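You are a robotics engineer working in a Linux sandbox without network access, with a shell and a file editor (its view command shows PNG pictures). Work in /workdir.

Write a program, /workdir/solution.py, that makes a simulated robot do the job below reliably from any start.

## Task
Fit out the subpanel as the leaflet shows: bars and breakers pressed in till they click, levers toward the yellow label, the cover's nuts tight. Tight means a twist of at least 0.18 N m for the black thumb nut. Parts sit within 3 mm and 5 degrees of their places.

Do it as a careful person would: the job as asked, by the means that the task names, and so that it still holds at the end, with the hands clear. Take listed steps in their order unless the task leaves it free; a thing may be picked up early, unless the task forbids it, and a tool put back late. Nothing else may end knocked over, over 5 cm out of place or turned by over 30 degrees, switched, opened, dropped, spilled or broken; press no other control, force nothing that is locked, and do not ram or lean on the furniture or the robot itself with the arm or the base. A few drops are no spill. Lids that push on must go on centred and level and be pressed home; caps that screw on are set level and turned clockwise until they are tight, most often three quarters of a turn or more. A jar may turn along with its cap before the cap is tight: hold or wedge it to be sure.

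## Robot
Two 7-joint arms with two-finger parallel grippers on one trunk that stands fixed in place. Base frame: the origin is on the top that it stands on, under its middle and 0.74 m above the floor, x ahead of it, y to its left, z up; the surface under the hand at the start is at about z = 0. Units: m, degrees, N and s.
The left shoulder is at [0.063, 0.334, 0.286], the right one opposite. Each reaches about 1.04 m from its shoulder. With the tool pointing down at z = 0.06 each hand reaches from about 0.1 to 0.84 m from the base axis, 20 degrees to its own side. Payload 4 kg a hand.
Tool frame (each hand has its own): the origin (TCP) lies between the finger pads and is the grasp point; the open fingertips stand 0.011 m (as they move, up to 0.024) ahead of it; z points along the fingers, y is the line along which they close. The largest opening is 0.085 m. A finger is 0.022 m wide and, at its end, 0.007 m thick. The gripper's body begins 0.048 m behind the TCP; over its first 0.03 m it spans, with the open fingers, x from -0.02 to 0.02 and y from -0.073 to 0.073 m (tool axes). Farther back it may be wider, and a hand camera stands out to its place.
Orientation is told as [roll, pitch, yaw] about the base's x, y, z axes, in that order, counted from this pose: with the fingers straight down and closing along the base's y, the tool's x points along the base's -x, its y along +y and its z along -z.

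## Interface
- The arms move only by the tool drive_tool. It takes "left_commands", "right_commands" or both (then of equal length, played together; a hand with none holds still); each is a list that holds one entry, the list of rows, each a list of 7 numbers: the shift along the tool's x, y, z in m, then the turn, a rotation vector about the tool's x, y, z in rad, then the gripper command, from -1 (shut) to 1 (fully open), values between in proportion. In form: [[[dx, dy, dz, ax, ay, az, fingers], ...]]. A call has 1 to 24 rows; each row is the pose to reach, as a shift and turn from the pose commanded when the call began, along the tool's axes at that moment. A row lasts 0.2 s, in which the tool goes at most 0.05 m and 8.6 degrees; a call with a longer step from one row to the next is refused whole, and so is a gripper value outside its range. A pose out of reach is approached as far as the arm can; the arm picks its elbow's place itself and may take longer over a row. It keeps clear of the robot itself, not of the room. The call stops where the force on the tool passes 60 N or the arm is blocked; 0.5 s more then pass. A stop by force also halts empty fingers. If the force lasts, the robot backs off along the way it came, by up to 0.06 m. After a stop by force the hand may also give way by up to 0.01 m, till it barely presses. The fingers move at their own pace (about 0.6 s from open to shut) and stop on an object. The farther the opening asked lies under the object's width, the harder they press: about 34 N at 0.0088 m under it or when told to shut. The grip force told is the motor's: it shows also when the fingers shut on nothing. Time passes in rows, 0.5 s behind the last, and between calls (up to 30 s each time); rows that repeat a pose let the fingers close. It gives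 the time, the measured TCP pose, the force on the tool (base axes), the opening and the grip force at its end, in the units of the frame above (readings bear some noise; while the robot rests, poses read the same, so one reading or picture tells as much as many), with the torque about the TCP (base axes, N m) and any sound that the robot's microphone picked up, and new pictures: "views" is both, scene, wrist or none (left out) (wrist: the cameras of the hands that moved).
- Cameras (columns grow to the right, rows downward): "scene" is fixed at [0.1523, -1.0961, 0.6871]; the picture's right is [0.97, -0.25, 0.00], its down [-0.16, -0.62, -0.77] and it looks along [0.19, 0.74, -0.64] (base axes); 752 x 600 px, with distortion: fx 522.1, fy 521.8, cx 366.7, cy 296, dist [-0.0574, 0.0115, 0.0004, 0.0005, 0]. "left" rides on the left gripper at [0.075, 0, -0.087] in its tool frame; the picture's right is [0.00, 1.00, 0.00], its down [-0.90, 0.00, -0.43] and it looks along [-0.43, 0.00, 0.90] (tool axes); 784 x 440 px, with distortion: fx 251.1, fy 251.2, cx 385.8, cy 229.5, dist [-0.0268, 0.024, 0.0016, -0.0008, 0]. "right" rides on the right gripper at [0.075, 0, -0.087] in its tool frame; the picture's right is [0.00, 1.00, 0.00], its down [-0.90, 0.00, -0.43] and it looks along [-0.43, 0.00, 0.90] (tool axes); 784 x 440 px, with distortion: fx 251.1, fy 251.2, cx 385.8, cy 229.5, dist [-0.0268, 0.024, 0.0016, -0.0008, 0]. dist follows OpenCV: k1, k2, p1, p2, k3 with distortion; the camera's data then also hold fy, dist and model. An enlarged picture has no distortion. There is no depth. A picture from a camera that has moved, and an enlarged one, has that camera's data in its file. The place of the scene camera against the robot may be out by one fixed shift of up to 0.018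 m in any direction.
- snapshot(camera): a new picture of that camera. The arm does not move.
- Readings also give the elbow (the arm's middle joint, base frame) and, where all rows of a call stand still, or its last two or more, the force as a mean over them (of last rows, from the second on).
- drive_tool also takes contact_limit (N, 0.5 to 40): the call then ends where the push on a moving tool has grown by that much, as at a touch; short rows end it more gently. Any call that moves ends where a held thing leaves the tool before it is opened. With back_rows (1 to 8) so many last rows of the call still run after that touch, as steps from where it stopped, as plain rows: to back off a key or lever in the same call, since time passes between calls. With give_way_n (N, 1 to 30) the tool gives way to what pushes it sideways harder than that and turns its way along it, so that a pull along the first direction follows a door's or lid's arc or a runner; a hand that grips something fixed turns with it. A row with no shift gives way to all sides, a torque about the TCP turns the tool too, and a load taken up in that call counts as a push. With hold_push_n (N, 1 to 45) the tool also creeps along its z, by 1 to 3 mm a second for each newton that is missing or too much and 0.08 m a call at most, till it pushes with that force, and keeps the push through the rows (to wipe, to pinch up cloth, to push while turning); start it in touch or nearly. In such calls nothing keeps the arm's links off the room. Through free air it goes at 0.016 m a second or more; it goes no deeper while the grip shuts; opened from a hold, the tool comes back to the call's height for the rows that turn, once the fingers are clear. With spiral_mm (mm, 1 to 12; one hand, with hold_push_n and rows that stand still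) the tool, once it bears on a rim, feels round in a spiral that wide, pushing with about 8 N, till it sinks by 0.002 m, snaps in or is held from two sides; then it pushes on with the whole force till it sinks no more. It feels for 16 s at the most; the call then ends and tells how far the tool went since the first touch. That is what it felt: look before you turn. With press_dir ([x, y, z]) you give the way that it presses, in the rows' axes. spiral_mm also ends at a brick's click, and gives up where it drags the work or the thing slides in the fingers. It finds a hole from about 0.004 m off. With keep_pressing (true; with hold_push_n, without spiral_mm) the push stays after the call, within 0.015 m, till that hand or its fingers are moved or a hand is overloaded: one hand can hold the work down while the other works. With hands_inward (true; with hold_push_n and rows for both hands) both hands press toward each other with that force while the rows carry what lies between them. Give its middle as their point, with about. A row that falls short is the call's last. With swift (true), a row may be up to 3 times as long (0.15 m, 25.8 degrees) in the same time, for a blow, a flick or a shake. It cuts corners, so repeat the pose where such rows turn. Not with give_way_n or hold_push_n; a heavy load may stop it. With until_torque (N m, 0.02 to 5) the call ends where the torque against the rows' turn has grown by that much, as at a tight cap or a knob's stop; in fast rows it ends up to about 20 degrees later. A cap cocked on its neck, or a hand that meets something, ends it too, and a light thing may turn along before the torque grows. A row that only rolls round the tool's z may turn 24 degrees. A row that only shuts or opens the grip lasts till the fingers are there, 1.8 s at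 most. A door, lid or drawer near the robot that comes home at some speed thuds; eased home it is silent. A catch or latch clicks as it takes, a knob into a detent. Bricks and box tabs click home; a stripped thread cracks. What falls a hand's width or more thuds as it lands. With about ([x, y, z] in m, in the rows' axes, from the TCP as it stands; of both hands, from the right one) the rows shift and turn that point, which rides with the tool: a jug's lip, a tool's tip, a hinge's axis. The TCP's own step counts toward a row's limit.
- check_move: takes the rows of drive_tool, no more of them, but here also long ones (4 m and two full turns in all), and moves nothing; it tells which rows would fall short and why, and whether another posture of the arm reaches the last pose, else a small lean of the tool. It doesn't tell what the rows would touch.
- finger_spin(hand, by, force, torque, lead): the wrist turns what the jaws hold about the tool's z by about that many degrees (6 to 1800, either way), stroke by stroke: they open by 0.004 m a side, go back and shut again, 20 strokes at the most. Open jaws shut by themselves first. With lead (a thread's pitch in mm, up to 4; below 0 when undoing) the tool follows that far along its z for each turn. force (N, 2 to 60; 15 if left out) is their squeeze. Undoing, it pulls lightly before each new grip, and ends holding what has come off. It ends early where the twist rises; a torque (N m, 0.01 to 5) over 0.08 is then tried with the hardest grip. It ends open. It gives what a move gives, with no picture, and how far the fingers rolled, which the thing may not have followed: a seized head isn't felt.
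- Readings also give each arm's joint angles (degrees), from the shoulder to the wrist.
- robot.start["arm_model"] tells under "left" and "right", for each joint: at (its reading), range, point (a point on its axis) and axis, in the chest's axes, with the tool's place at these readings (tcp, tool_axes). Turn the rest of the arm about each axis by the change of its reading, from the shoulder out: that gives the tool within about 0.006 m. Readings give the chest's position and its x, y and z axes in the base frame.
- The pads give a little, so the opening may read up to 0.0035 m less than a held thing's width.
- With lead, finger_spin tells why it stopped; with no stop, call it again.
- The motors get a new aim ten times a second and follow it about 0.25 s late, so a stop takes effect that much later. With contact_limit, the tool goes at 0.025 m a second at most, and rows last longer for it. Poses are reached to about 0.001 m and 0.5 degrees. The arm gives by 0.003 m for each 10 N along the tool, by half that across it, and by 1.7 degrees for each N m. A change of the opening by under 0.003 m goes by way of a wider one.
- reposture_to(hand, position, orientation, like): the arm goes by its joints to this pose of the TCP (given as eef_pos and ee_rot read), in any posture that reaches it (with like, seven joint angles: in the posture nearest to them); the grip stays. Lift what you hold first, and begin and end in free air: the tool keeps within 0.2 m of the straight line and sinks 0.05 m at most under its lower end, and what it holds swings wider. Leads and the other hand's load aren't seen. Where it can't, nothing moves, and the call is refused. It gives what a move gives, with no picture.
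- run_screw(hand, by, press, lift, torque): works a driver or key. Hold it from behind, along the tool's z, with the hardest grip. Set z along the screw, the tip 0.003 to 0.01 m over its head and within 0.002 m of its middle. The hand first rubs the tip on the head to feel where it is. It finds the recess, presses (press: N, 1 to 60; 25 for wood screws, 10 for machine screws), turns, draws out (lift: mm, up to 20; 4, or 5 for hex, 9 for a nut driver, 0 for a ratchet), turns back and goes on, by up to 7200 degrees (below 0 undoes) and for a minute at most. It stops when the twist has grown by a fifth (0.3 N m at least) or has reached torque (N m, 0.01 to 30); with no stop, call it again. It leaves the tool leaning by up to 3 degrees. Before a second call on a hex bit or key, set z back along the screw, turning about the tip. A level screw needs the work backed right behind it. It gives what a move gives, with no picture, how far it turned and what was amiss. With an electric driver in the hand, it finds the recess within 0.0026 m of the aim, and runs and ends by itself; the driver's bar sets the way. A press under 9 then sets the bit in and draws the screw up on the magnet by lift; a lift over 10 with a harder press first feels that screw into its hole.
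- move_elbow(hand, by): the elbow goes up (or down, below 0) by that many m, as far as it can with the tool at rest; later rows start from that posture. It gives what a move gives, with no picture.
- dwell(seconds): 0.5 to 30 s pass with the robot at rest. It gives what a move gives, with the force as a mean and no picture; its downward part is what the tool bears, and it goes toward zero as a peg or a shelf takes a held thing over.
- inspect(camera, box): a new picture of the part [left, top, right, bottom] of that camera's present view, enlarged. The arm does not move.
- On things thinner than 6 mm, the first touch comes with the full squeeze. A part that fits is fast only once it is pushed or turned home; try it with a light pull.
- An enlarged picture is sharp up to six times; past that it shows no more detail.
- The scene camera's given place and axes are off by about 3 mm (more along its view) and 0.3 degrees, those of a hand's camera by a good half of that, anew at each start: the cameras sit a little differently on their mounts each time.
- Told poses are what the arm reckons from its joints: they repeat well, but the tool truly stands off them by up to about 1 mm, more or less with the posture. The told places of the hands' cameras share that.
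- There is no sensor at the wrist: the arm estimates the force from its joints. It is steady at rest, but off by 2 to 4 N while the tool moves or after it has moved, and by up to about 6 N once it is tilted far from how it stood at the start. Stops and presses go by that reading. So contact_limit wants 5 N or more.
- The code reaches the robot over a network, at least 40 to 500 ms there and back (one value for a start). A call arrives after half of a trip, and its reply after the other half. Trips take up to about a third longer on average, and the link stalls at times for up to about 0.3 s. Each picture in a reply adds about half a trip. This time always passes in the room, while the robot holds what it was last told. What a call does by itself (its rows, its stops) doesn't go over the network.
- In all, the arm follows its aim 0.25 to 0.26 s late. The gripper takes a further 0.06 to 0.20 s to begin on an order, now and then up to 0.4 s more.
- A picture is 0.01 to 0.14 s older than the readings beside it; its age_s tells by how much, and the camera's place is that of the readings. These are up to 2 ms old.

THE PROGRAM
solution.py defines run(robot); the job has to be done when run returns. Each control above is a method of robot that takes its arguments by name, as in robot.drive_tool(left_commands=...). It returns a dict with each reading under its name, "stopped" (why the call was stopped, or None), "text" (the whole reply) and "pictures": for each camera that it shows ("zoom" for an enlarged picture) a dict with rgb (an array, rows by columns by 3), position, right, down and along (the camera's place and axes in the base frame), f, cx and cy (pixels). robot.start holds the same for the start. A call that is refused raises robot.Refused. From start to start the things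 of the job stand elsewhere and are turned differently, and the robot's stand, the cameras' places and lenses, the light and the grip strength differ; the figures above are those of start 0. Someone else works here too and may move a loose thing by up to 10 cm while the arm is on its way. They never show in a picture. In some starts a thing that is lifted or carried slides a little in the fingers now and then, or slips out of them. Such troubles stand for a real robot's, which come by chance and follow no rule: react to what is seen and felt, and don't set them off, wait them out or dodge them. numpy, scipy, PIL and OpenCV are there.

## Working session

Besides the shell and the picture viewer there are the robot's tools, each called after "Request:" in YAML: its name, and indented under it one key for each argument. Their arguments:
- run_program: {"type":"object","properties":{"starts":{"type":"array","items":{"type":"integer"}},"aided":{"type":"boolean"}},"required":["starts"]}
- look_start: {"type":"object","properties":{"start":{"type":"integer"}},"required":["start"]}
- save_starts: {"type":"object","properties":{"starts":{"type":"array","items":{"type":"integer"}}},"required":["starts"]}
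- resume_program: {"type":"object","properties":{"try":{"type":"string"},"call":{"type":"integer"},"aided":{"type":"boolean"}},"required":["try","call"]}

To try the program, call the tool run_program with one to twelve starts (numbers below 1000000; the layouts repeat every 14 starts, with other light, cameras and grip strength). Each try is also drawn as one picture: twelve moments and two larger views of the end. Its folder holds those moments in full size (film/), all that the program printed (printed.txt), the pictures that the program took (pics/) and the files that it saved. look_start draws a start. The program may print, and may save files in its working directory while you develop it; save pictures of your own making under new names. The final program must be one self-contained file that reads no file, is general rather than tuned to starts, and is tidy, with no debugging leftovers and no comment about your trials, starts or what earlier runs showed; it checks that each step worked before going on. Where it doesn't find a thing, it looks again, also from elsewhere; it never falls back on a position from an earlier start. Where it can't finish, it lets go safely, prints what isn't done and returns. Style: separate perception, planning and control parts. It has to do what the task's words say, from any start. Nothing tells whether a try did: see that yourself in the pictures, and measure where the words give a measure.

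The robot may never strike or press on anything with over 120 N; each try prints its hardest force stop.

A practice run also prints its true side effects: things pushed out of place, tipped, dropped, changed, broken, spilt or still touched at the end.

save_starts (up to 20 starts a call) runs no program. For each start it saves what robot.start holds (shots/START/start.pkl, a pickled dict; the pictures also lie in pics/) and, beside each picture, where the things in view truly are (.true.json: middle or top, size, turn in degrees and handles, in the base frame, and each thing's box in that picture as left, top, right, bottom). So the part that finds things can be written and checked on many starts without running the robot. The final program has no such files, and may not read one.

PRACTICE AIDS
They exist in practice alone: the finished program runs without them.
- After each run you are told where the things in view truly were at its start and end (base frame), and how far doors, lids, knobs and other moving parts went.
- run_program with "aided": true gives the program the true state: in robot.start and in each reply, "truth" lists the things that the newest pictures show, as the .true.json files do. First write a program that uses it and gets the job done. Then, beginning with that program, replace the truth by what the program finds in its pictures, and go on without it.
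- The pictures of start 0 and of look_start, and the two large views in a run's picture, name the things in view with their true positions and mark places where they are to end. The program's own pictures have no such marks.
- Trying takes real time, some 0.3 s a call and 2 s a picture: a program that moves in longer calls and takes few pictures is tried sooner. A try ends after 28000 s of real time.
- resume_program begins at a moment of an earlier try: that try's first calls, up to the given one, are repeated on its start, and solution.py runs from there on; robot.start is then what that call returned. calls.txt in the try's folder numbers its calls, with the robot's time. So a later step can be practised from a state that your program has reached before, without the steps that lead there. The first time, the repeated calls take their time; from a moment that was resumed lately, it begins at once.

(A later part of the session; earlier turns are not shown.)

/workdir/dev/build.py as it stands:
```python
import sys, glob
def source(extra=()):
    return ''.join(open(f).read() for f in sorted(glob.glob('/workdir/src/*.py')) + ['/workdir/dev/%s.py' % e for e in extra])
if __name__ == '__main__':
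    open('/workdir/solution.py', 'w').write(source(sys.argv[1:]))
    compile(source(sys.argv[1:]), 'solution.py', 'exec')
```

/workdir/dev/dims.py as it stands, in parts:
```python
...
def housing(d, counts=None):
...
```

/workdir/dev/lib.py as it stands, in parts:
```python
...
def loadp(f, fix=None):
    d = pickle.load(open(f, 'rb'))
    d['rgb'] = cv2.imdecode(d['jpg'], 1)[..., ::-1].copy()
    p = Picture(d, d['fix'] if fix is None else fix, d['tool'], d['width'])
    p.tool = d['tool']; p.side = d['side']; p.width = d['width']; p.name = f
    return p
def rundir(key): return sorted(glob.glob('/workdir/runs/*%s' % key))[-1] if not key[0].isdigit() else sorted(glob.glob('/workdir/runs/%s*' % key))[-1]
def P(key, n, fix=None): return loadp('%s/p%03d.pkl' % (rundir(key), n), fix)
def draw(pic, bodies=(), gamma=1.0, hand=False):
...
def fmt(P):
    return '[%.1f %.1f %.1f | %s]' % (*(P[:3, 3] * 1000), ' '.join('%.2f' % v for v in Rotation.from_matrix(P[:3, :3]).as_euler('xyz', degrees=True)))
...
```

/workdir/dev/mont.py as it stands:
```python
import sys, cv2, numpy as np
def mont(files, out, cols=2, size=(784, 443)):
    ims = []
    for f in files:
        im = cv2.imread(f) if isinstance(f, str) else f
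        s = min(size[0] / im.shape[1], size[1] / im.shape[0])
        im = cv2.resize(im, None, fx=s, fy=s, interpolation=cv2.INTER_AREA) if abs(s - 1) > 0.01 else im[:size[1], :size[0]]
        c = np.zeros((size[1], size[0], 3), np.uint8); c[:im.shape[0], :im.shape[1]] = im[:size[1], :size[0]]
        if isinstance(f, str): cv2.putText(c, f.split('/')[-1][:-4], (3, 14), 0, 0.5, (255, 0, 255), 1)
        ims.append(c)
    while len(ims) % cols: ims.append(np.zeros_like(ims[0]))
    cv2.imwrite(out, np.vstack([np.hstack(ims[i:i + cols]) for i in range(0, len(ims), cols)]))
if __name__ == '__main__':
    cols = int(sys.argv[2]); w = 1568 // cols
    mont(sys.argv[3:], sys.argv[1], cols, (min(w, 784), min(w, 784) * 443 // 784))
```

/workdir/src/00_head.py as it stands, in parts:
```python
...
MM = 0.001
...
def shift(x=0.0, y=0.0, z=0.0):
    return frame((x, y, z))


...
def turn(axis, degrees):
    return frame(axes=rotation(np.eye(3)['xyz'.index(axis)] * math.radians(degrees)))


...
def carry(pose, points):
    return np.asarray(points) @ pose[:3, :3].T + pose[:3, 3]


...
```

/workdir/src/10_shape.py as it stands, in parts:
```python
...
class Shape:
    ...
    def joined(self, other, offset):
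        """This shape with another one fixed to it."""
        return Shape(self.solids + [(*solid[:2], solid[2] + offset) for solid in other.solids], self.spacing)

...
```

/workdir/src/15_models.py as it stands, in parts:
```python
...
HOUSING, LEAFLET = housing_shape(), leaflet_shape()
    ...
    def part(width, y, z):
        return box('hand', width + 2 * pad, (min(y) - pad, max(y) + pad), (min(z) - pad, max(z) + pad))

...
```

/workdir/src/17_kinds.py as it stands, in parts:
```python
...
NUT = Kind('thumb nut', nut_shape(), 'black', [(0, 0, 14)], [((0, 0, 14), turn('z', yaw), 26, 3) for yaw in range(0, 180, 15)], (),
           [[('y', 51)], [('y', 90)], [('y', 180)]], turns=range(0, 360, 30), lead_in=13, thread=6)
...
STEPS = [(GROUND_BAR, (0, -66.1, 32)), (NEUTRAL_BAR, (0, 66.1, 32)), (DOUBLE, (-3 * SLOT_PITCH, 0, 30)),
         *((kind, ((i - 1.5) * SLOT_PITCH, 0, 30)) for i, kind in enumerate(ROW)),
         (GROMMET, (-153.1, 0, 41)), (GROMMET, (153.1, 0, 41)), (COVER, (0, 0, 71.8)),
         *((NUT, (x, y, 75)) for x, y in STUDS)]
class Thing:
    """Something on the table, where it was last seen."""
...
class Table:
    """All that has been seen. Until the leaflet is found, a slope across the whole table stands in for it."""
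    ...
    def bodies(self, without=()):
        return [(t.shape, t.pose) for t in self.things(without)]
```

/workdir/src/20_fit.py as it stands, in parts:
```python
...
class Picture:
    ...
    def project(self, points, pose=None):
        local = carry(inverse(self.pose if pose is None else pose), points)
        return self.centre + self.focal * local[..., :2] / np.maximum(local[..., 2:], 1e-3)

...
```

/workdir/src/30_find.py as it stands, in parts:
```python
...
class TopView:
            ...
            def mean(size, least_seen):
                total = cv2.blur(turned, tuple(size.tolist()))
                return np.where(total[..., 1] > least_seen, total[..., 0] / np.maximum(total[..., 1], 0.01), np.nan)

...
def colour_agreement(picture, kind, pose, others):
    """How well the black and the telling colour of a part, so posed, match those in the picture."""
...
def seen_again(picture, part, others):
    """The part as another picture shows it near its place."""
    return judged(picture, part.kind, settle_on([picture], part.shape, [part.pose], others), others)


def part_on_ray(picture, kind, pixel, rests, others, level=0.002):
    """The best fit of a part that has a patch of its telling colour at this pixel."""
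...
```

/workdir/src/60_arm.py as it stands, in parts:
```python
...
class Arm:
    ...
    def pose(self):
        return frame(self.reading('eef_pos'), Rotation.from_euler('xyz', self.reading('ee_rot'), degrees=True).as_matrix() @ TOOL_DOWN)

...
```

```bash
cd /workdir; for s in 71 74 75 76 77 78 72; do echo == $s; grep -E "^[a-z]|REFUSED|calib|press False|relay" runs/029_start$s/printed.txt | cut -c1-170 | uniq | head -24; done
```

```text
== 71
 101 c35 calib p9 [364.6 107.6 -0.5 | 0.0 0.0 173.3] 0.95 fix [-0.3 -0.8 -0. ] [-0.13  0.24 -0.21] (1.4s)
 508 c238 calib p47 [362.9 107.7 -0.5 | 0.0 -0.0 -7.0] 0.92 fix [ 0.2 -1.1 -1.6] [-0.13  0.02  0.2 ] (3.5s)
== 74
  79 c32 calib p9 [297.2 -243.1 -0.5 | 0.0 -0.0 178.3] 0.95 fix [-0.2 -1.7  3.1] [0.15 0.1  0.06] (1.1s)
 124 c59 == white bar ('right', '[268.1 -397.6 3.3 | -0.0 0.0 10.2]', 'relay [419.0 -394.5 0.0 | 0.0 0.0 0.0]', 'hold 6 cost 106') (3.5s)
 150 c70 calib p17 [296.3 -242.5 -0.5 | 0.0 -0.0 178.3] 0.90 fix [-0.3 -1.2  1.1] [-0.02 -0.15 -0.03] (1.7s)
 150 c70 == white bar ('right', '[268.1 -397.6 3.3 | -0.0 0.0 10.2]', 'relay [419.0 -394.5 0.0 | 0.0 0.0 0.0]', 'hold 6 cost 65') (2.4s)
 494 c255 == blue breaker ('left', '[113.6 105.9 0.6 | -0.0 -0.0 172.2]', 'relay [257.0 -70.5 0.0 | 0.0 0.0 -120.0]', 'hold 4 cost 23') (2.0s)
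 584 c303 == yellow breaker ('left', '[110.6 -47.0 0.9 | 0.0 0.0 33.5]', 'relay [131.0 -70.5 0.0 | 0.0 0.0 60.0]', 'hold 2 cost 25') (2.9s)
 739 c384 == grommet ('right', '[86.6 216.6 1.0 | -0.0 0.0 25.1]', 'relay [131.0 -70.5 0.0 | 0.0 0.0 120.0]', 'hold 2 cost 60') (2.1s)
== 75
  99 c35 calib p9 [367.3 218.3 -0.5 | 0.0 0.0 98.3] 0.95 fix [-0.3 -3.4  2.7] [-0.17  0.01  0.04] (1.2s)
 461 c223 == blue breaker ('left', '[98.6 511.7 1.0 | 0.0 -0.0 177.3]', 'relay [203.0 118.5 0.0 | 0.0 0.0 90.0]', 'hold 6 cost 50') (1.5s)
 612 c292 == grommet ('left', '[102.7 416.1 0.9 | 0.0 -0.0 145.1]', 'relay [320.0 478.5 0.0 | 0.0 0.0 90.0]', 'hold 8 cost 60') (2.2s)
 708 c340 == grommet ('left', '[91.0 247.7 1.2 | -0.0 0.0 33.3]', 'relay [203.0 118.5 0.0 | 0.0 0.0 30.0]', 'hold 8 cost 54') (2.9s)
== 76
  48 c23 == green bar ('left', '[161.5 367.0 0.5 | 0.0 0.0 79.4]', 'relay [257.0 172.5 0.0 | 0.0 0.0 -90.0]', 'hold 15 cost 74') (3.4s)
 104 c35 calib p9 [429.6 174.0 -0.5 | 0.0 0.0 95.5] 0.94 fix [ 0.8 -1.8  0.3] [ 0.19  0.09 -0.02] (1.3s)
 104 c35 == green bar ('left', '[161.5 367.0 0.5 | 0.0 0.0 79.4]', 'relay [158.0 91.5 0.0 | 0.0 0.0 30.0]', 'hold 15 cost 72') (2.5s)
 840 c392 calib p75 [430.8 174.3 -0.5 | -0.0 0.0 -84.9] 0.88 fix [ 1.1 -1.4  1.2] [-0.1  -0.    0.09] (3.2s)
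thumb nut: it is not tight yet
== 77
 102 c35 calib p9 [327.8 124.4 -0.5 | -0.0 0.0 10.7] 0.94 fix [ 0.7 -1.2  0.8] [-0.19 -0.07  0.22] (1.3s)
green bar: it is not where it was
 230 c99 == green breaker ('left', '[141.5 519.0 -0.1 | -0.0 -0.0 75.8]', 'relay [392.0 -58.5 0.0 | 0.0 0.0 -30.0]', 'hold 6 cost 33') (2.4s)
 765 c349 == grommet ('left', '[157.3 337.9 1.8 | 0.0 -0.0 112.5]', 'relay [122.0 -49.5 0.0 | 0.0 0.0 90.0]', 'hold 8 cost 60') (4.3s)
 943 c428 == thumb nut ('left', '[137.7 441.0 1.8 | -0.0 0.0 -5.4]', 'relay [338.0 301.5 0.0 | 0.0 0.0 0.0]', 'hold 6 cost 44') (13.4s)
1219 c547 == thumb nut ('left', '[242.0 448.7 2.2 | 0.0 -0.0 14.6]', 'relay [230.0 -76.5 0.0 | 0.0 0.0 30.0]', 'hold 4 cost 28') (10.9s)
thumb nut: it lies otherwise than it seemed
1236 c550 == thumb nut ('left', '[231.4 444.4 8.2 | -3.7 50.9 13.2]', 'relay [230.0 -76.5 0.0 | 0.0 0.0 -150.0]', 'hold 4 cost 28') (9.6s)
== 78
 100 c35 calib p9 [301.4 149.6 -0.5 | -0.0 0.0 0.3] 0.96 fix [-0.5  0.6  2.4] [-0.08  0.39  0.02] (1.5s)
 432 c198 == red breaker ('left', '[155.3 367.6 1.5 | 0.0 -0.0 122.3]', 'relay [302.0 -40.5 0.0 | 0.0 0.0 0.0]', 'hold 7 cost 44') (5.5s)
blue breaker: it slipped out of the fingers
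 637 c287 == blue breaker ('left', '[368.5 556.6 13.7 | -133.9 90.0 163.9]', 'relay [365.0 -40.5 0.0 | 0.0 0.0 30.0]', 'hold 12 cost 60') (3.2s)
 807 c363 == grommet ('left', '[277.5 574.7 1.7 | 0.0 0.0 126.0]', 'relay [311.0 310.5 0.0 | 0.0 0.0 90.0]', 'hold 3 cost 51') (2.1s)
 882 c397 calib p77 [301.6 150.4 -0.5 | -0.0 0.0 0.4] 0.92 fix [-0.   0.   0.4] [-0.01 -0.09 -0.07] (3.7s)
1280 c578 == thumb nut ('left', '[97.2 476.7 1.9 | -0.0 0.0 -5.4]', 'relay [401.0 310.5 0.0 | 0.0 0.0 0.0]', 'hold 6 cost 42') (14.7s)
== 72
  89 c34 calib p9 [347.4 179.0 -0.5 | -0.0 0.0 10.4] 0.96 fix [ 0.2 -1.   0.4] [-0.25  0.05 -0.19] (1.3s)
 179 c88 == green breaker ('left', '[151.6 418.4 -1.0 | -0.0 -0.0 169.0]', 'relay [401.0 4.5 0.0 | 0.0 0.0 180.0]', 'hold 8 cost 33') (2.2s)
 598 c332 == grommet ('left', '[160.6 659.6 1.4 | 0.0 0.0 56.9]', 'relay [113.0 85.5 0.0 | 0.0 0.0 180.0]', 'hold 3 cost 59') (1.4s)
 677 c367 calib p68 [347.2 179.1 -0.5 | -0.0 -0.0 -169.8] 0.93 fix [-0.7 -0.6  5.1] [-0.08 -0.03  0.01] (3.9s)
 974 c524 == thumb nut ('left', '[389.5 319.4 15.1 | -0.0 90.0 73.2]', 'relay [302.0 -13.5 0.0 | 0.0 0.0 30.0]', 'hold 12 cost 52') (17.5s)
thumb nut: it does not tighten on its stud
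```

```bash
cd /workdir; grep -v "^        " runs/029_start72/printed.txt | awk '/== thumb nut/{n++} n==2' | cut -c1-190; grep "thumb nut \[" runs/029_start72/printed.txt; cd dev; python3 - <<'E'
from lib import *
ims=[draw(P('029_start72',n),gamma=0.7) for n in (85,86,87,88,89,92)]
cv2.imwrite('/tmp/a.png', np.vstack([np.hstack(ims[i:i+2]) for i in (0,2,4)]))
E
cat ../src/30_find.py
```

```text
 974 c524 == thumb nut ('left', '[389.5 319.4 15.1 | -0.0 90.0 73.2]', 'relay [302.0 -13.5 0.0 | 0.0 0.0 30.0]', 'hold 12 cost 52') (17.5s)
 999 c528    resting p85 [390.2 317.9 14.6 | -0.0 90.0 72.7] d [0.5 -1.1 -1.2 | 0.5 0.0 -0.0] 0.72 
1007 c531    resting p86 [390.2 316.0 12.0 | 0.0 90.0 74.9] d [2.6 -0.5 -1.8 | -2.1 -0.0 0.0] 0.65 
1015 c535    picked w 26.7 (26.0) off [0.4 0.0 0.2 | 0.0 0.0 0.0] 
1024 c539    held p87 [0.8 -0.2 0.1 | 0.0 0.3 0.0] 0.87 
1034 c543      drive_tool 6 stopped: stopped in row 11 (left hand): the force on the tool changed by as muc | heard: None | F [1.2, -1.2, 2.0] z 24.6 w 26.7 
        thumb nut [390.1 414.1 2.2 | 0.0 0.0 14.6] 0.94
        thumb nut [389.5 319.4 15.1 | -0.0 90.0 73.2] 0.78


# ======================================================================================================================
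# Perception: finding the things
# ======================================================================================================================

LEAST_SCORE = 0.42


class TopView:
    """The table from straight above, sharp at one level, pieced together from pictures."""

    CELL = 0.003

    def __init__(self, pictures, level, x=(-0.06, 0.72), y=(-0.9, 0.9)):
        self.pictures = pictures
        self.points = np.stack(np.broadcast_arrays(np.arange(*x, self.CELL)[None], np.arange(*y, self.CELL)[:, None], level), -1)
        self.pixels = [p.project(self.points) for p in pictures]
        slant = np.stack([np.where(p.holds(pixels) & (sample(p.shown([]).astype(np.uint8), pixels) == 0),
                                   np.linalg.norm(self.points - p.eye, axis=2) / (p.eye[2] - level), np.inf)
                          for p, pixels in zip(pictures, self.pixels)])
        self.source, self.seen = slant.argmin(0), slant.min(0) < 2

    def of(self, feature):
        """The map of a feature, which is a function of a picture."""
        layers = np.stack([sample(feature(p), pixels) for p, pixels in zip(self.pictures, self.pixels)])
        return np.take_along_axis(layers, self.source[None], 0)[0]

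    def slabs(self, feature, length, width, yaws=range(0, 180, 4), flanks=((0, 1), (0, -1), (1, 0), (-1, 0)), without=()):
        """Poses of the rectangles in which a feature stands most clearly higher than on their flanks."""
        seen = self.seen & (self.of(lambda p: p.shown(without).astype(np.uint8)) == 0)
        layers = np.dstack([self.of(feature) * seen, seen]).astype(np.float32)
        side = int(math.hypot(*seen.shape))
        cells, rim = np.maximum(np.round((np.array([length, width]) - 0.004) / self.CELL), 1).astype(int), 4
        found = []
        for yaw in yaws:
            warp = cv2.getRotationMatrix2D((seen.shape[1] / 2, seen.shape[0] / 2), yaw, 1)
            warp[:, 2] += (side - np.array(seen.shape[::-1])) / 2
            turned = cv2.warpAffine(layers, warp, (side, side))

            def mean(size, least_seen):
                total = cv2.blur(turned, tuple(size.tolist()))
                return np.where(total[..., 1] > least_seen, total[..., 0] / np.maximum(total[..., 1], 0.01), np.nan)

            around = [mean(np.array([rim, cells[1]]), 0.2), mean(np.array([cells[0], rim]), 0.2)]
            inside, steps = mean(cells, 0.6), []
            for flank in flanks:
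                offset = np.array(flank) * ((cells + rim) // 2 + 2)
                steps.append(inside - np.roll(around[abs(flank[1])], -offset[::-1], (0, 1)))
            steps = np.clip(np.nan_to_num(steps), -0.1, 0.8)
            score = cv2.blur((steps.min(0) + steps.mean(0)).astype(np.float32), (3, 3))
            for _ in range(3):
                _, best, _, peak = cv2.minMaxLoc(score)
                cv2.circle(score, peak, 15, -1, -1)
                x, y = cv2.invertAffineTransform(warp) @ (*peak, 1) * self.CELL + self.points[0, 0, :2]
                found.append((best, standing(x, y, 0, yaw)))
        poses = []
        for _, pose in sorted(found, key=lambda f: -f[0]):
            if all(distance(pose, p) > 0.03 for p in poses):
                poses.append(pose)
        return poses[:4]


def paleness(picture):
    return np.clip(picture.coolness, 0, 0.5)


def darkness(picture):
    return -np.log(picture.smooth[..., 2] + np.float32(25))


def best_views(pictures, point, count):
    """The pictures that show the point from most nearly above."""
    showing = [p for p in pictures if p.holds(p.project(point), 12)]
    return sorted(showing, key=lambda p: np.linalg.norm((p.eye - point)[:2]))[:count]


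def settle_on(pictures, shape, guesses, others=(), reach=10, turn_reach=6):
    """The best fit near any of the guesses for something that rests on the table or on a tray."""
    grid = twists(x=(reach, 2), y=(reach, 2), rz=(turn_reach, min(turn_reach, math.degrees(0.002 / shape.radius))))
    fits = sorted((vote(pictures, shape, guess, grid, others) for guess in guesses), key=lambda f: -f.score)
    fits = [refine(pictures, shape, fit.pose, spreads(4, 4, 1.5, 0.1, 0.1, 6), others) for fit in fits[:2]]
    return max(fits, key=lambda f: f.score, default=Fit(np.eye(4), 0.0))


def find_large(pictures, shape, guesses):
    """The best fit in the two nearest views; as two cameras need not agree, it is judged in each view alone."""
    fits = [settle_on(best_views(pictures, guess[:3, 3], 2), shape, [guess], reach=16, turn_reach=4) for guess in guesses]
    best = max(fits, key=lambda f: f.score)
    alone = [settle_on([picture], shape, [best.pose], turn_reach=1) for picture in best_views(pictures, best.pose[:3, 3], 2)]
    return Fit(best.pose, max([best.score, sum(fit.score for fit in alone) / 2]))


def find_housing(pictures, shape=HOUSING):
    """By its grey box or its dark row of slots. Which way round it stands is left open."""
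    guesses = TopView(pictures, 0.06).slabs(paleness, 0.31, 0.194) + TopView(pictures, 0.034).slabs(darkness, 0.2115, 0.086)
    if shape is not HOUSING:
        guesses += [guess @ turn('z', 180) for guess in guesses]
    return find_large(pictures, shape, guesses)


def label_evidence(pictures, pose):
    """Above zero where the yellow label is on the front wall of the housing so posed, below where it is on the back."""
    evidence = 0.0
    for side in (1, -1):
        points = carry(pose, np.array([(x, -97.3 * side, z) for x in range(-40, 41, 5) for z in range(38, 56, 3)]) * MM)
        shares = []
        for picture in pictures:
            pixels, facing = picture.project(points), -side * unit(picture.eye - points.mean(0)) @ pose[:3, 1]
            if facing > 0.15 and picture.holds(pixels).all():
                column, row = np.round(pixels).astype(int).T
                if not picture.shown([])[row, column].any():
                    red, green, blue = picture.logs[:, row, column]
                    shares.append(np.mean((green - blue > 0.65) & (red - green < 0.6 * (green - blue))))
        evidence += side * (max(shares, default=0.3) - 0.3)
    return evidence


def find_leaflet(pictures, known):
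    """By the pale strip along its lower edge."""
    view = TopView(pictures, 0.008, x=(0.42, 0.67), y=(-0.6, 0.6))
    strip = view.slabs(paleness, 0.42, 0.02, range(-114, -64, 2), ((0, -1),), known)[0]
    pose = leaflet_pose(*carry(strip, (0, -0.007, 0))[:2], yaw_of(strip))
    return Fit(pose, settle_on(pictures, LEAFLET, [pose], known, reach=14, turn_reach=3).score)


def colour_agreement(picture, kind, pose, others):
    """How well the black and the telling colour of a part, so posed, match those in the picture."""
    pixels_per_mm = picture.focal[0] * MM / np.linalg.norm(picture.eye - pose[:3, 3])
    corners, step = picture.project(carry(pose, kind.shape.corners)), max(1, round(1.2 * pixels_per_mm))
    low, high = (np.clip(v, 0, picture.size - 1).astype(int) for v in (corners.min(0) - 4 * step, corners.max(0) + 4 * step))
    column, row = np.meshgrid(*(np.arange(a, b + 1, step) for a, b in zip(low, high)))
    rays = picture.rays(np.stack([column, row], -1))
    depth, material = (v.reshape(row.shape) for v in cast([(kind.shape, pose)], picture.eye, rays))
    other_depth = cast([*others, *picture.hand], picture.eye, rays)[0].reshape(row.shape)
    counted = np.isinf(other_depth) | (depth < other_depth)
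    agreement = []
    for colour in {kind.mark, 'black'} & {MATERIALS[m] for m in kind.shape.material} & set(picture.colours):
        expected, found = (material == MATERIALS.index(colour)) & counted, picture.colours[colour][row, column] & counted
        possible = np.isfinite(depth) if colour == 'pale' else expected
        shares = [(a & (cv2.dilate(b.astype(np.uint8), None) > 0)).sum() / (a.sum() + 5) for a, b in ((expected, found), (found, possible))]
        agreement.append(np.prod(shares))
    return float(np.mean(agreement))


def judged(picture, kind, fit, others):
    return Thing(kind.shape, fit.pose, kind, fit.score ** 0.65 * colour_agreement(picture, kind, fit.pose, others) ** 0.35)


def in_plain_view(picture, point, others):
    clear = cast([*others, *picture.hand], picture.eye, unit(point - picture.eye)[None])[0][0] > np.linalg.norm(point - picture.eye)
    return clear and picture.holds(picture.project(point), 25)


def seen_again(picture, part, others):
    """The part as another picture shows it near its place."""
    return judged(picture, part.kind, settle_on([picture], part.shape, [part.pose], others), others)


def part_on_ray(picture, kind, pixel, rests, others, level=0.002):
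    """The best fit of a part that has a patch of its telling colour at this pixel."""
    found = []
    for rest in rests:
        span = 360 // len(kind.turns) if abs(rest[2, 2]) > 0.99 else 360
        guesses = []
        for patch, yaw in itertools.product(kind.patches, range(0, span, 20)):
            pose = standing(0, 0, level, yaw) @ rest
            centre = carry(pose, patch)
            guesses.append(shift(*(picture.on_level(pixel, centre[2])[0] - centre)) @ pose)
        fit = settle_on([picture], kind.shape, guesses, others, reach=min(12, kind.shape.radius / MM / 4), turn_reach=10)
        found.append(judged(picture, kind, fit, others))
    return max(found, key=lambda t: t.score)


def blobs(picture, colour, others):
    """The middles of the patches of a colour that have a part's size and that no known thing explains."""
    pixels_per_mm = picture.focal[0] * MM / (picture.eye[2] - 0.03)
    mask = (picture.colours[colour] & ~picture.shown(others)).astype(np.uint8)
    size = cv2.getStructuringElement(cv2.MORPH_ELLIPSE, (round(6 * pixels_per_mm) | 1,) * 2)
    mask = cv2.morphologyEx(mask, cv2.MORPH_OPEN if colour == 'black' else cv2.MORPH_CLOSE, size)
    least, most = {'black': (200, 3000), 'green': (35, 6000)}.get(colour, (150, 6000))
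    for contour in cv2.findContours(mask, cv2.RETR_EXTERNAL, cv2.CHAIN_APPROX_SIMPLE)[0]:
        moments = cv2.moments(cv2.convexHull(contour))
        if moments['m00'] > 0:
            pixel = np.array([moments['m10'], moments['m01']]) / moments['m00']
            spot = picture.on_level(pixel, 0.03)[0]
            area = moments['m00'] * (((spot - picture.eye) @ picture.pose[:3, 2]) / picture.focal[0] / MM) ** 2
            if least < area < most and picture.holds(pixel, 8):
                yield pixel


def find_parts(pictures, wanted, table):
    """The wanted parts (a list of kinds) that show in the pictures besides the things known."""
    found, known = [], table.bodies()

    def keep(candidates):
        for part in sorted(candidates, key=lambda t: -t.score):
            alone = all(t.shape.gap(carry(inverse(t.pose), [part.middle]))[0] > 0.008 for t in found)
            if part.score > LEAST_SCORE and alone and sum(t.kind is part.kind for t in found) < wanted.count(part.kind):
                found.append(part)
                known.append((part.shape, part.pose))

    def explained(picture, pixel, candidates):
        bodies = [(t.shape, t.pose) for t in candidates if t.score > 0.8]
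        return np.isfinite(cast(bodies, picture.eye, picture.rays(pixel))[0][0])

    if COVER in wanted:
        guesses = TopView(pictures, 0.007, y=table.span).slabs(darkness, 0.207, 0.052, without=known)
        fit = find_large(pictures, COVER.shape, [shift(z=0.003) @ guess for guess in guesses])
        keep([Thing(COVER.shape, fit.pose, COVER, fit.score)])
    for colour in ('green', 'blue', 'red', 'yellow', 'black', 'pale'):
        kinds = [kind for kind in dict.fromkeys(wanted) if kind.mark == colour]
        if not kinds:
            continue
        if colour == 'pale':
            hiding = [body for body in known if body[0] is not COVER.shape]
            slabs = TopView(pictures, 0.018, y=table.span).slabs(paleness, 0.106, 0.014, range(0, 180, 6), without=hiding)
            seeds = [(p, p.project(spot)) for spot in (s[:3, 3] + 0.018 * UP for s in slabs) for p in best_views(pictures, spot, 2)]
        else:
            seeds = [(p, pixel) for p in pictures for pixel in blobs(p, colour, known) if table.holds(p.on_level(pixel, 0.03)[0])]
        candidates = []
        for picture, pixel in sorted(seeds, key=lambda seed: seed[0].rays(seed[1])[0, 2]):
            if not explained(picture, pixel, candidates):
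                parts = [part_on_ray(picture, kind, pixel, kind.rests[:1], known) for kind in kinds]
                if 0.25 < max(t.score for t in parts) < 0.8:
                    tumbled = max((part_on_ray(picture, kind, pixel, kind.rests[1:], known) for kind in kinds), key=lambda t: t.score)
                    tumbled.score -= 0.08
                    parts.append(tumbled)
                candidates.append(max(parts, key=lambda t: t.score))
        keep(candidates)
    return found


def find_span(pictures):
    """Where the table ends to the right and to the left: between these ends the rows of the top view are bright."""
    view = TopView(pictures, 0.0, x=(0.12, 0.54))
    y, profile = view.points[:, 0, 1], np.percentile(view.of(lambda p: p.smooth[..., 1]), 88, axis=1)
    bright = np.clip(profile / np.median(profile[np.abs(y) < 0.25]) - 0.62, -0.15, 0.15) * (view.seen.mean(1) > 0.7)
    middle = max(y[np.abs(y) < 0.35], key=lambda middle: bright[np.abs(y - middle) < TABLE_WIDTH / 2].sum())
    return middle - TABLE_WIDTH / 2, middle + TABLE_WIDTH / 2


def find_room(pictures, table):
    """Places on the bare wood, or under loose parts: x, y and how far the wood reaches around each."""
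    view = TopView(pictures, 0.0, x=(0.05, 0.62), y=table.span)
    wood = cv2.medianBlur((np.abs(view.of(lambda p: p.coolness) - 0.03) < 0.26).astype(np.uint8), 9) > 0
    vacant = view.of(lambda p: p.shown([(t.shape, t.pose) for t in table.parts if t.kind is not COVER]).astype(np.uint8)) > 0
    room = cv2.distanceTransform(np.pad((wood | vacant) & view.seen, 1).astype(np.uint8), cv2.DIST_L2, 5)[1:-1, 1:-1]
    return np.dstack([view.points[..., :2], room * view.CELL])[::3, ::3].reshape(-1, 3)
```

View /tmp/a.png

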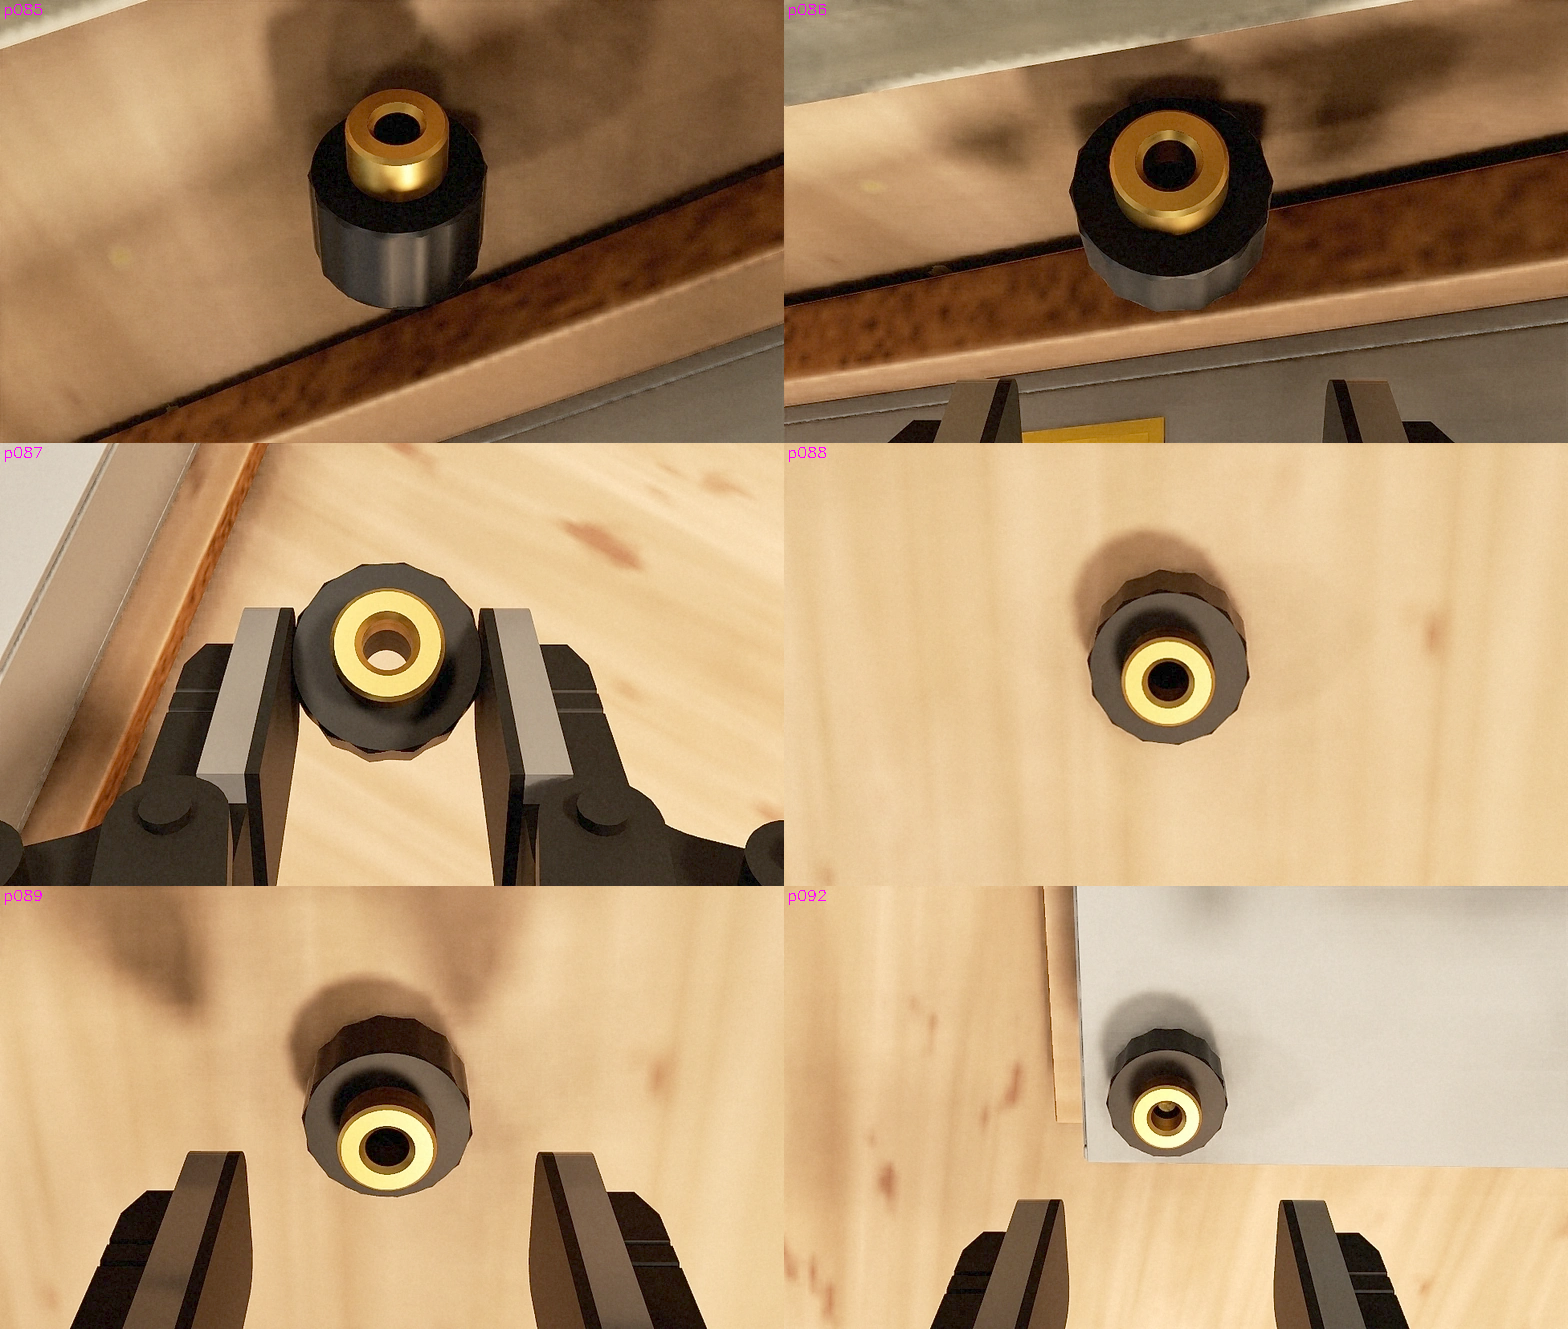

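```bash
cd /workdir; cat src/20_fit.py; sed -n 1,40p src/15_models.py | grep -n "brass\|PALETTE\|MATERIALS\|COLOURS" ; grep -n "brass" src/10_shape.py
```

```text
# ======================================================================================================================
# Perception: pictures, and models fitted to their edges
# ======================================================================================================================

class Picture:
    """One picture from a hand's camera. `fix` corrects the told camera pose; the gripper hides a part of the view."""

    def __init__(self, data, fix, tool, opening):
        self.rgb = np.asarray(data['rgb'])
        self.smooth = cv2.GaussianBlur(self.rgb, (0, 0), 0.7)
        axes = np.array([data['right'], data['down'], data['along']], float).T
        self.told = frame(data['position'], Rotation.from_matrix(axes).as_matrix())
        self.focal = np.array([data['f'], data.get('fy', data['f'])], float)
        self.centre = np.array([data['cx'], data['cy']], float)
        self.size = np.array(self.rgb.shape[1::-1])
        self.fix, self.tool = fix, tool
        self.hand = [(gripper_shape(round(opening / MM), camera=False, pad=1.5), tool)]

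    @property
    def pose(self):
        return nudged(self.told, self.fix, self.told)

    @property
    def eye(self):
        return self.pose[:3, 3]

    def project(self, points, pose=None):
        local = carry(inverse(self.pose if pose is None else pose), points)
        return self.centre + self.focal * local[..., :2] / np.maximum(local[..., 2:], 1e-3)

    def rays(self, pixels):
        flat = (np.asarray(pixels, float).reshape(-1, 2) - self.centre) / self.focal
        return unit(np.c_[flat, np.ones(len(flat))]) @ self.pose[:3, :3].T

    def on_level(self, pixels, z):
        """Where the pixels' rays meet the level z."""
        rays = self.rays(pixels)
        return self.eye + rays * ((z - self.eye[2]) / np.minimum(rays[:, 2], -1e-3))[:, None]

    def holds(self, pixels, border=2):
        return ((pixels > border) & (pixels < self.size - 1 - border)).all(-1)

    def shown(self, bodies):
        """A mask of the pixels in which any of these bodies, or the hand, should show."""
        pixels = np.stack(np.meshgrid(*(np.arange(1.5, n, 4) for n in self.size)), -1)
        depth = cast([*bodies, *self.hand], self.eye, self.rays(pixels))[0].reshape(pixels.shape[:2])
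        mask = cv2.dilate(np.isfinite(depth).astype(np.uint8), np.ones((3, 3), np.uint8))
        return cv2.resize(mask, tuple(self.size.tolist()), interpolation=cv2.INTER_NEAREST) > 0

    def logs(self):
        return np.ascontiguousarray(np.log(self.smooth + np.float32(8)).transpose(2, 0, 1))

    def coolness(self):
        """About zero on wood, higher on white, grey and black, lower in the shadows on wood."""
        cool = self.logs[2] - self.logs[0]
        return cool - np.percentile(cool, 25)

    def colours(self):
        """Masks of the colours that tell the parts apart."""
        red, green, blue = self.logs
        bright = self.smooth.max(2) / np.percentile(self.smooth.max(2), 80)
        masks = {'red': (red - green > 0.8) & (green - blue < 0.5), 'green': (green - red > 0.05) & (2 * green - red - blue > 0.35) & (green > blue),
                 'blue': (blue - green > 0.15) & (blue - red > 0.4),
                 'yellow': (green - blue > 0.65) & (red - green < 0.42 * (green - blue)) & (bright > 0.4)}
        dark = (bright < 0.15) | ((bright < 0.4) & (self.coolness > 0))
        return {**masks, 'black': dark & ~np.any(list(masks.values()), 0), 'pale': (self.coolness > 0.25) & (bright > 0.4)}


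def sample(image, pixels):
    pixels = pixels.astype(np.float32)
    return cv2.remap(image, pixels[..., 0], pixels[..., 1], cv2.INTER_LINEAR, borderMode=cv2.BORDER_REPLICATE).astype(np.float32)


def cast(bodies, eye, rays):
    """The depth and material that each ray meets first among (shape, pose) pairs."""
    depth, material = np.full(len(rays), np.inf), np.full(len(rays), TABLE)
    for shape, pose in bodies:
        found, kind = shape.cast(carry(inverse(pose), eye), rays @ pose[:3, :3])
        material, depth = np.where(found < depth, kind, material), np.minimum(found, depth)
    return depth, material


class Outline:
    """The edge points of a posed shape that a picture should show, each with the change of colour across it."""

    LEAST_CONTRAST = 45

    def __init__(self, picture, shape, pose, others=()):
        self.picture, eye = picture, picture.eye
        local, tangents = shape.edges(carry(inverse(pose), eye))
        index = np.flatnonzero(picture.holds(picture.project(carry(pose, local)), 3))
        points = carry(pose, local[index])
        reach = np.linalg.norm(points - eye, axis=1)
        rays = unit(points - eye)
        bodies = [(shape, pose), *others, *picture.hand]
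        seen = cast(bodies, eye, rays)[0] > reach - 0.4 * MM
        across = np.cross(rays, tangents[index] @ pose[:3, :3].T)
        seen &= np.linalg.norm(across, axis=1) > 0.25
        index, points, reach, rays, across = index[seen], points[seen], reach[seen], rays[seen], unit(across[seen])
        steps = np.array([-2.2, -0.3, 0.3, 2.2])[:, None, None] / picture.focal[0]
        sides = cast(bodies, eye, unit(rays + steps * across).reshape(-1, 3))[1].reshape(4, -1)
        change = PALETTE[sides[2]] - PALETTE[sides[1]]
        keep = (sides[0] == sides[1]) & (sides[2] == sides[3]) & (sides != HAND).all(0)
        keep &= np.linalg.norm(change, axis=1) > self.LEAST_CONTRAST
        self.index, self.sides, self.change = index[keep], sides[1:3, keep], unit(change[keep])
        self.local, points = local[self.index], points[keep]
        self.pixels = picture.project(points)
        self.along = unit(picture.project(points + 1e-4 * tangents[self.index] @ pose[:3, :3].T) - self.pixels)
        aside = (picture.project(points + 1e-4 * across[keep]) - self.pixels) / 1e-4
        normal = self.along[:, ::-1] * (1, -1)
        self.normal = normal * np.sign((normal * aside).sum(1))[:, None]
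        self.scale = float(np.median(np.abs((normal * aside).sum(1)))) if len(points) else 1.0

    def __len__(self):
        return len(self.local)

    def profiles(self, reach):
        """How steeply the colour changes in the expected way, at offsets (pixels) across each edge point."""
        step = max(0.5, reach / 30)
        offsets = np.arange(-math.ceil(reach / step) - 2, math.ceil(reach / step) + 3) * step
        line = self.pixels[:, None] + offsets[:, None] * self.normal[:, None]
        colour = sum(sample(self.picture.smooth, line + k * self.along[:, None]) for k in (-1.5, 0, 1.5)) / 3
        level = (colour * self.change[:, None]).sum(2)
        span = 2 if step < 0.8 else 1
        slope = level[:, 2 + span:level.shape[1] - 2 + span] - level[:, 2 - span:-2 - span]
        return offsets[2:-2], slope

    def strength(self, slope):
        """Slopes as shares from 0 to 1, high only at the steepest place around."""
        around = cv2.dilate(slope.astype(np.float32), np.ones((1, 9), np.uint8))
        return np.clip(slope / np.maximum(around, 1e-3), 0, 1) ** 3 * np.clip((slope - 3) / 22, 0, 1)

    def match(self, reach):
        """The offset of the best edge within reach of each point, and a weight for it."""
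        offsets, slope = self.profiles(reach)
        peaks = np.zeros_like(slope)
        peaks[:, 1:-1] = np.where((slope[:, 1:-1] >= slope[:, :-2]) & (slope[:, 1:-1] > slope[:, 2:]), slope[:, 1:-1], 0)
        best = np.clip((np.sqrt(np.maximum(peaks, 0)) * np.exp(-0.5 * (offsets / reach) ** 2)).argmax(1), 1, len(offsets) - 2)
        rows = np.arange(len(best))
        a, b, c = slope[rows, best - 1], slope[rows, best], slope[rows, best + 1]
        fine = np.clip((c - a) / np.maximum(2 * (2 * b - a - c), 1e-6), -0.5, 0.5)
        return offsets[best] + fine * (offsets[1] - offsets[0]), np.clip((peaks[rows, best] - 4) / 25, 0, 1)

    def offsets(self, pose, camera=None):
        """How far (pixels) the edge points move across their edges with another pose of the thing or the camera."""
        return ((self.picture.project(carry(pose, self.local), camera) - self.pixels) * self.normal).sum(1)


# A pose, and the share of the edges expected there that were found.
Fit = collections.namedtuple('Fit', 'pose score')


def twists(**ranges):
    """A grid of twists; each of x, y, z (mm) and rx, ry, rz (degrees) is given as (reach, step)."""
    axes = []
    for name, size in zip(('x', 'y', 'z', 'rx', 'ry', 'rz'), spreads(1, 1, 1, 1, 1, 1)):
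        reach, step = ranges.get(name, (0, 1))
        axes.append(np.arange(-int(reach / step), int(reach / step) + 1) * step * size)
    return np.stack(np.meshgrid(*axes), -1).reshape(-1, 6)


def spreads(x, y, z, rx, ry, rz):
    return np.r_[np.array([x, y, z]) * MM, np.radians([rx, ry, rz])]


def vote(pictures, shape, pose, grid, others=(), pivot=None):
    """The best of the poses that the grid's twists lead to, by the edges that each would explain."""
    pivot = frame(carry(pose, shape.middle)) if pivot is None else pivot
    total, count = np.zeros(len(grid)), 0
    for picture in pictures:
        outline = Outline(picture, shape, pose, others)
        if len(outline) < 5:
            continue
        slopes = np.stack([outline.offsets(nudged(pose, 1e-4 * e, pivot)) for e in np.eye(6)], 1) / 1e-4
        thin = max(1, len(outline) // 300)
        moved = slopes[::thin] @ grid.T
        offsets, slope = outline.profiles(min(np.abs(moved).max() + 2, 150))
        step = offsets[1] - offsets[0]
        blur = max(2, round(1.2 * MM * outline.scale / step))
        strength = cv2.dilate(outline.strength(slope)[::thin], np.ones((1, blur | 1), np.uint8))
        strength = cv2.GaussianBlur(strength, (0, 0), sigmaX=0.5 * blur + 0.3, sigmaY=0.01)
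        cells = np.clip(np.round((moved - offsets[0]) / step), 0, len(offsets) - 1).astype(np.int32)
        total += np.take_along_axis(strength, cells, 1).sum(0) * thin
        count += len(outline)
    return Fit(nudged(pose, grid[total.argmax()], pivot), total.max() / (count + 10)) if count else Fit(pose, 0.0)


def refine(pictures, shape, pose, spread, others=(), pivot=None, reaches=(2.5, 1.5, 0.8, 0.6), camera_spread=None):
    """Draw the pose onto the pictures' edges, sought within each of `reaches` (mm) in turn.

    `spread` tells how far the pose may stray. With `camera_spread`, the correction that the pictures share is fitted too.
    """
    pivot = frame(carry(pose, shape.middle)) if pivot is None else pivot
    state, score = np.zeros(6), 0.0
    if camera_spread is not None:
        state, spread = np.r_[state, pictures[0].fix], np.r_[spread, camera_spread]
    for reach in reaches:
        outlines = [o for o in (Outline(p, shape, nudged(pose, state[:6], pivot), others) for p in pictures) if len(o) >= 5]
        if not outlines:
            return Fit(pose, 0.0)

        def moved(s):
            cameras = [nudged(o.picture.told, s[6:], o.picture.told) if len(s) > 6 else None for o in outlines]
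            return np.concatenate([o.offsets(nudged(pose, s[:6], pivot), c) for o, c in zip(outlines, cameras)])

        slopes = np.stack([moved(state + 1e-5 * e) for e in np.eye(len(state))], 1) / 1e-5
        reach_px = [max(2.0, reach * MM * o.scale) for o in outlines]
        found, weight = (np.concatenate(v) for v in zip(*[o.match(r) for o, r in zip(outlines, reach_px)]))
        width = np.concatenate([np.full(len(o), r) for o, r in zip(outlines, reach_px)])
        noise = np.concatenate([np.full(len(o), 1.0 + 0.3 * MM * o.scale) for o in outlines])
        change = np.zeros(len(state))
        for narrow in (1.0, 0.6, 0.4, 0.4):
            w = weight / (1 + ((found - slopes @ change) / (narrow * width)) ** 2) ** 2 / noise ** 2
            normal = slopes.T @ (w[:, None] * slopes) + np.diag(spread ** -2.0)
            change = np.linalg.solve(normal, slopes.T @ (w * found) - state / spread ** 2)
        state = state + change
        if camera_spread is not None:
            pictures[0].fix[:] = state[6:]
        hit = np.abs(found - slopes @ change) < noise
        score = float((np.minimum(1.5 * weight, 1) * hit).sum() / (len(hit) + 5))
    return Fit(nudged(pose, state[:6], pivot), score)
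10:    'white': (238, 230, 212), 'steel': (205, 195, 182), 'brass': (225, 175, 60), 'pale': (205, 208, 215), 'shade': (132, 128, 122)}
```

```bash
cd /workdir/dev; cat > v5.py <<'E'
from lib import *
def load(key, n):
    f='%s/p%03d.pkl' % (rundir(key), n); d=pickle.load(open(f,'rb')); p=loadp(f); s=d['state']
    T=Table(); T.housing=Thing(HOUSING,s['housing']); T.leaflet=Thing(LEAFLET,s['leaflet']); T.span=s['span']
    for kind,o in STEPS[:s['done']]: T.housing.shape=T.housing.shape.joined(kind.shape,np.array(o)*MM)
    T.parts=[Thing(globals()[k].shape,q,globals()[k]) for k,q in s['parts']]
    return p,T,s
if __name__=='__main__':
  for n in (85,86,88,89):
    p,T,s=load('029_start72',n); part=[t for t in T.parts if t.kind is NUT][0]; others=T.bodies([part])
    px=p.project(carry(part.pose,NUT.patches.mean(0)))
    print(n, fmt(part.pose))
    for rest in NUT.rests:
        t=part_on_ray(p,NUT,px,[rest],others); print('   ', fmt(t.pose), '%.2f col %.2f'%(t.score, colour_agreement(p,NUT,t.pose,others)))
    flip=part.pose@shift(z=14.25*MM)@turn('y',180)@shift(z=-14.25*MM)
    t=seen_again(p,Thing(NUT.shape,flip,NUT),others); print('  flip', fmt(t.pose), '%.2f col %.2f'%(t.score, colour_agreement(p,NUT,t.pose,others)))
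E
python3 -W ignore v5.py
```

```text
85 [389.5 319.4 15.1 | -0.04 90.00 73.15]
    [395.0 333.3 1.7 | -0.00 0.00 -5.40] 0.59 col 0.77
    [403.7 326.3 7.8 | 0.00 51.00 149.37] 0.54 col 0.76
    [399.0 344.9 14.3 | 0.08 90.00 -108.27] 0.76 col 0.84
    [393.2 327.4 23.9 | -180.00 -0.00 -165.40] 0.45 col 0.64
  flip [399.0 344.8 14.3 | 179.97 -90.00 -108.63] 0.76 col 0.83
86 [390.2 317.9 14.6 | -0.04 90.00 72.68]
    [395.2 334.4 1.8 | -0.00 -0.00 14.60] 0.31 col 0.66
    [394.4 328.0 7.4 | 0.00 51.00 82.83] 0.54 col 0.75
    [390.4 317.8 13.0 | 179.30 90.00 -106.86] 0.55 col 0.78
    [392.2 316.0 22.5 | 180.00 -0.00 -165.40] 0.19 col 0.49
  flip [399.2 351.9 15.8 | -179.94 -90.00 -95.53] 0.53 col 0.85
88 [302.0 -13.5 0.0 | 0.00 0.00 30.00]
    [300.9 -12.0 0.3 | -0.00 0.00 -5.40] 0.66 col 0.78
    [301.9 -22.1 6.6 | -0.00 51.00 95.93] 0.70 col 0.73
    [303.4 -28.7 14.8 | 0.10 90.00 99.00] 0.54 col 0.75
    [301.1 -14.2 22.3 | -180.00 0.00 -165.40] 0.75 col 0.78
  flip [301.0 -12.9 28.0 | 180.00 -0.00 -155.40] 0.67 col 0.83
89 [301.0 -13.3 -3.6 | -0.01 0.00 30.21]
    [300.3 -10.0 -1.4 | -0.00 0.00 -5.40] 0.58 col 0.85
    [298.6 -20.0 6.3 | 0.00 51.00 74.10] 0.59 col 0.82
    [301.6 -23.6 14.0 | -179.59 90.00 -83.53] 0.54 col 0.81
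    [300.6 -13.6 21.6 | -180.00 0.00 -165.40] 0.72 col 0.87
  flip [300.6 -13.2 22.3 | -179.99 -0.00 -155.19] 0.70 col 0.86
```

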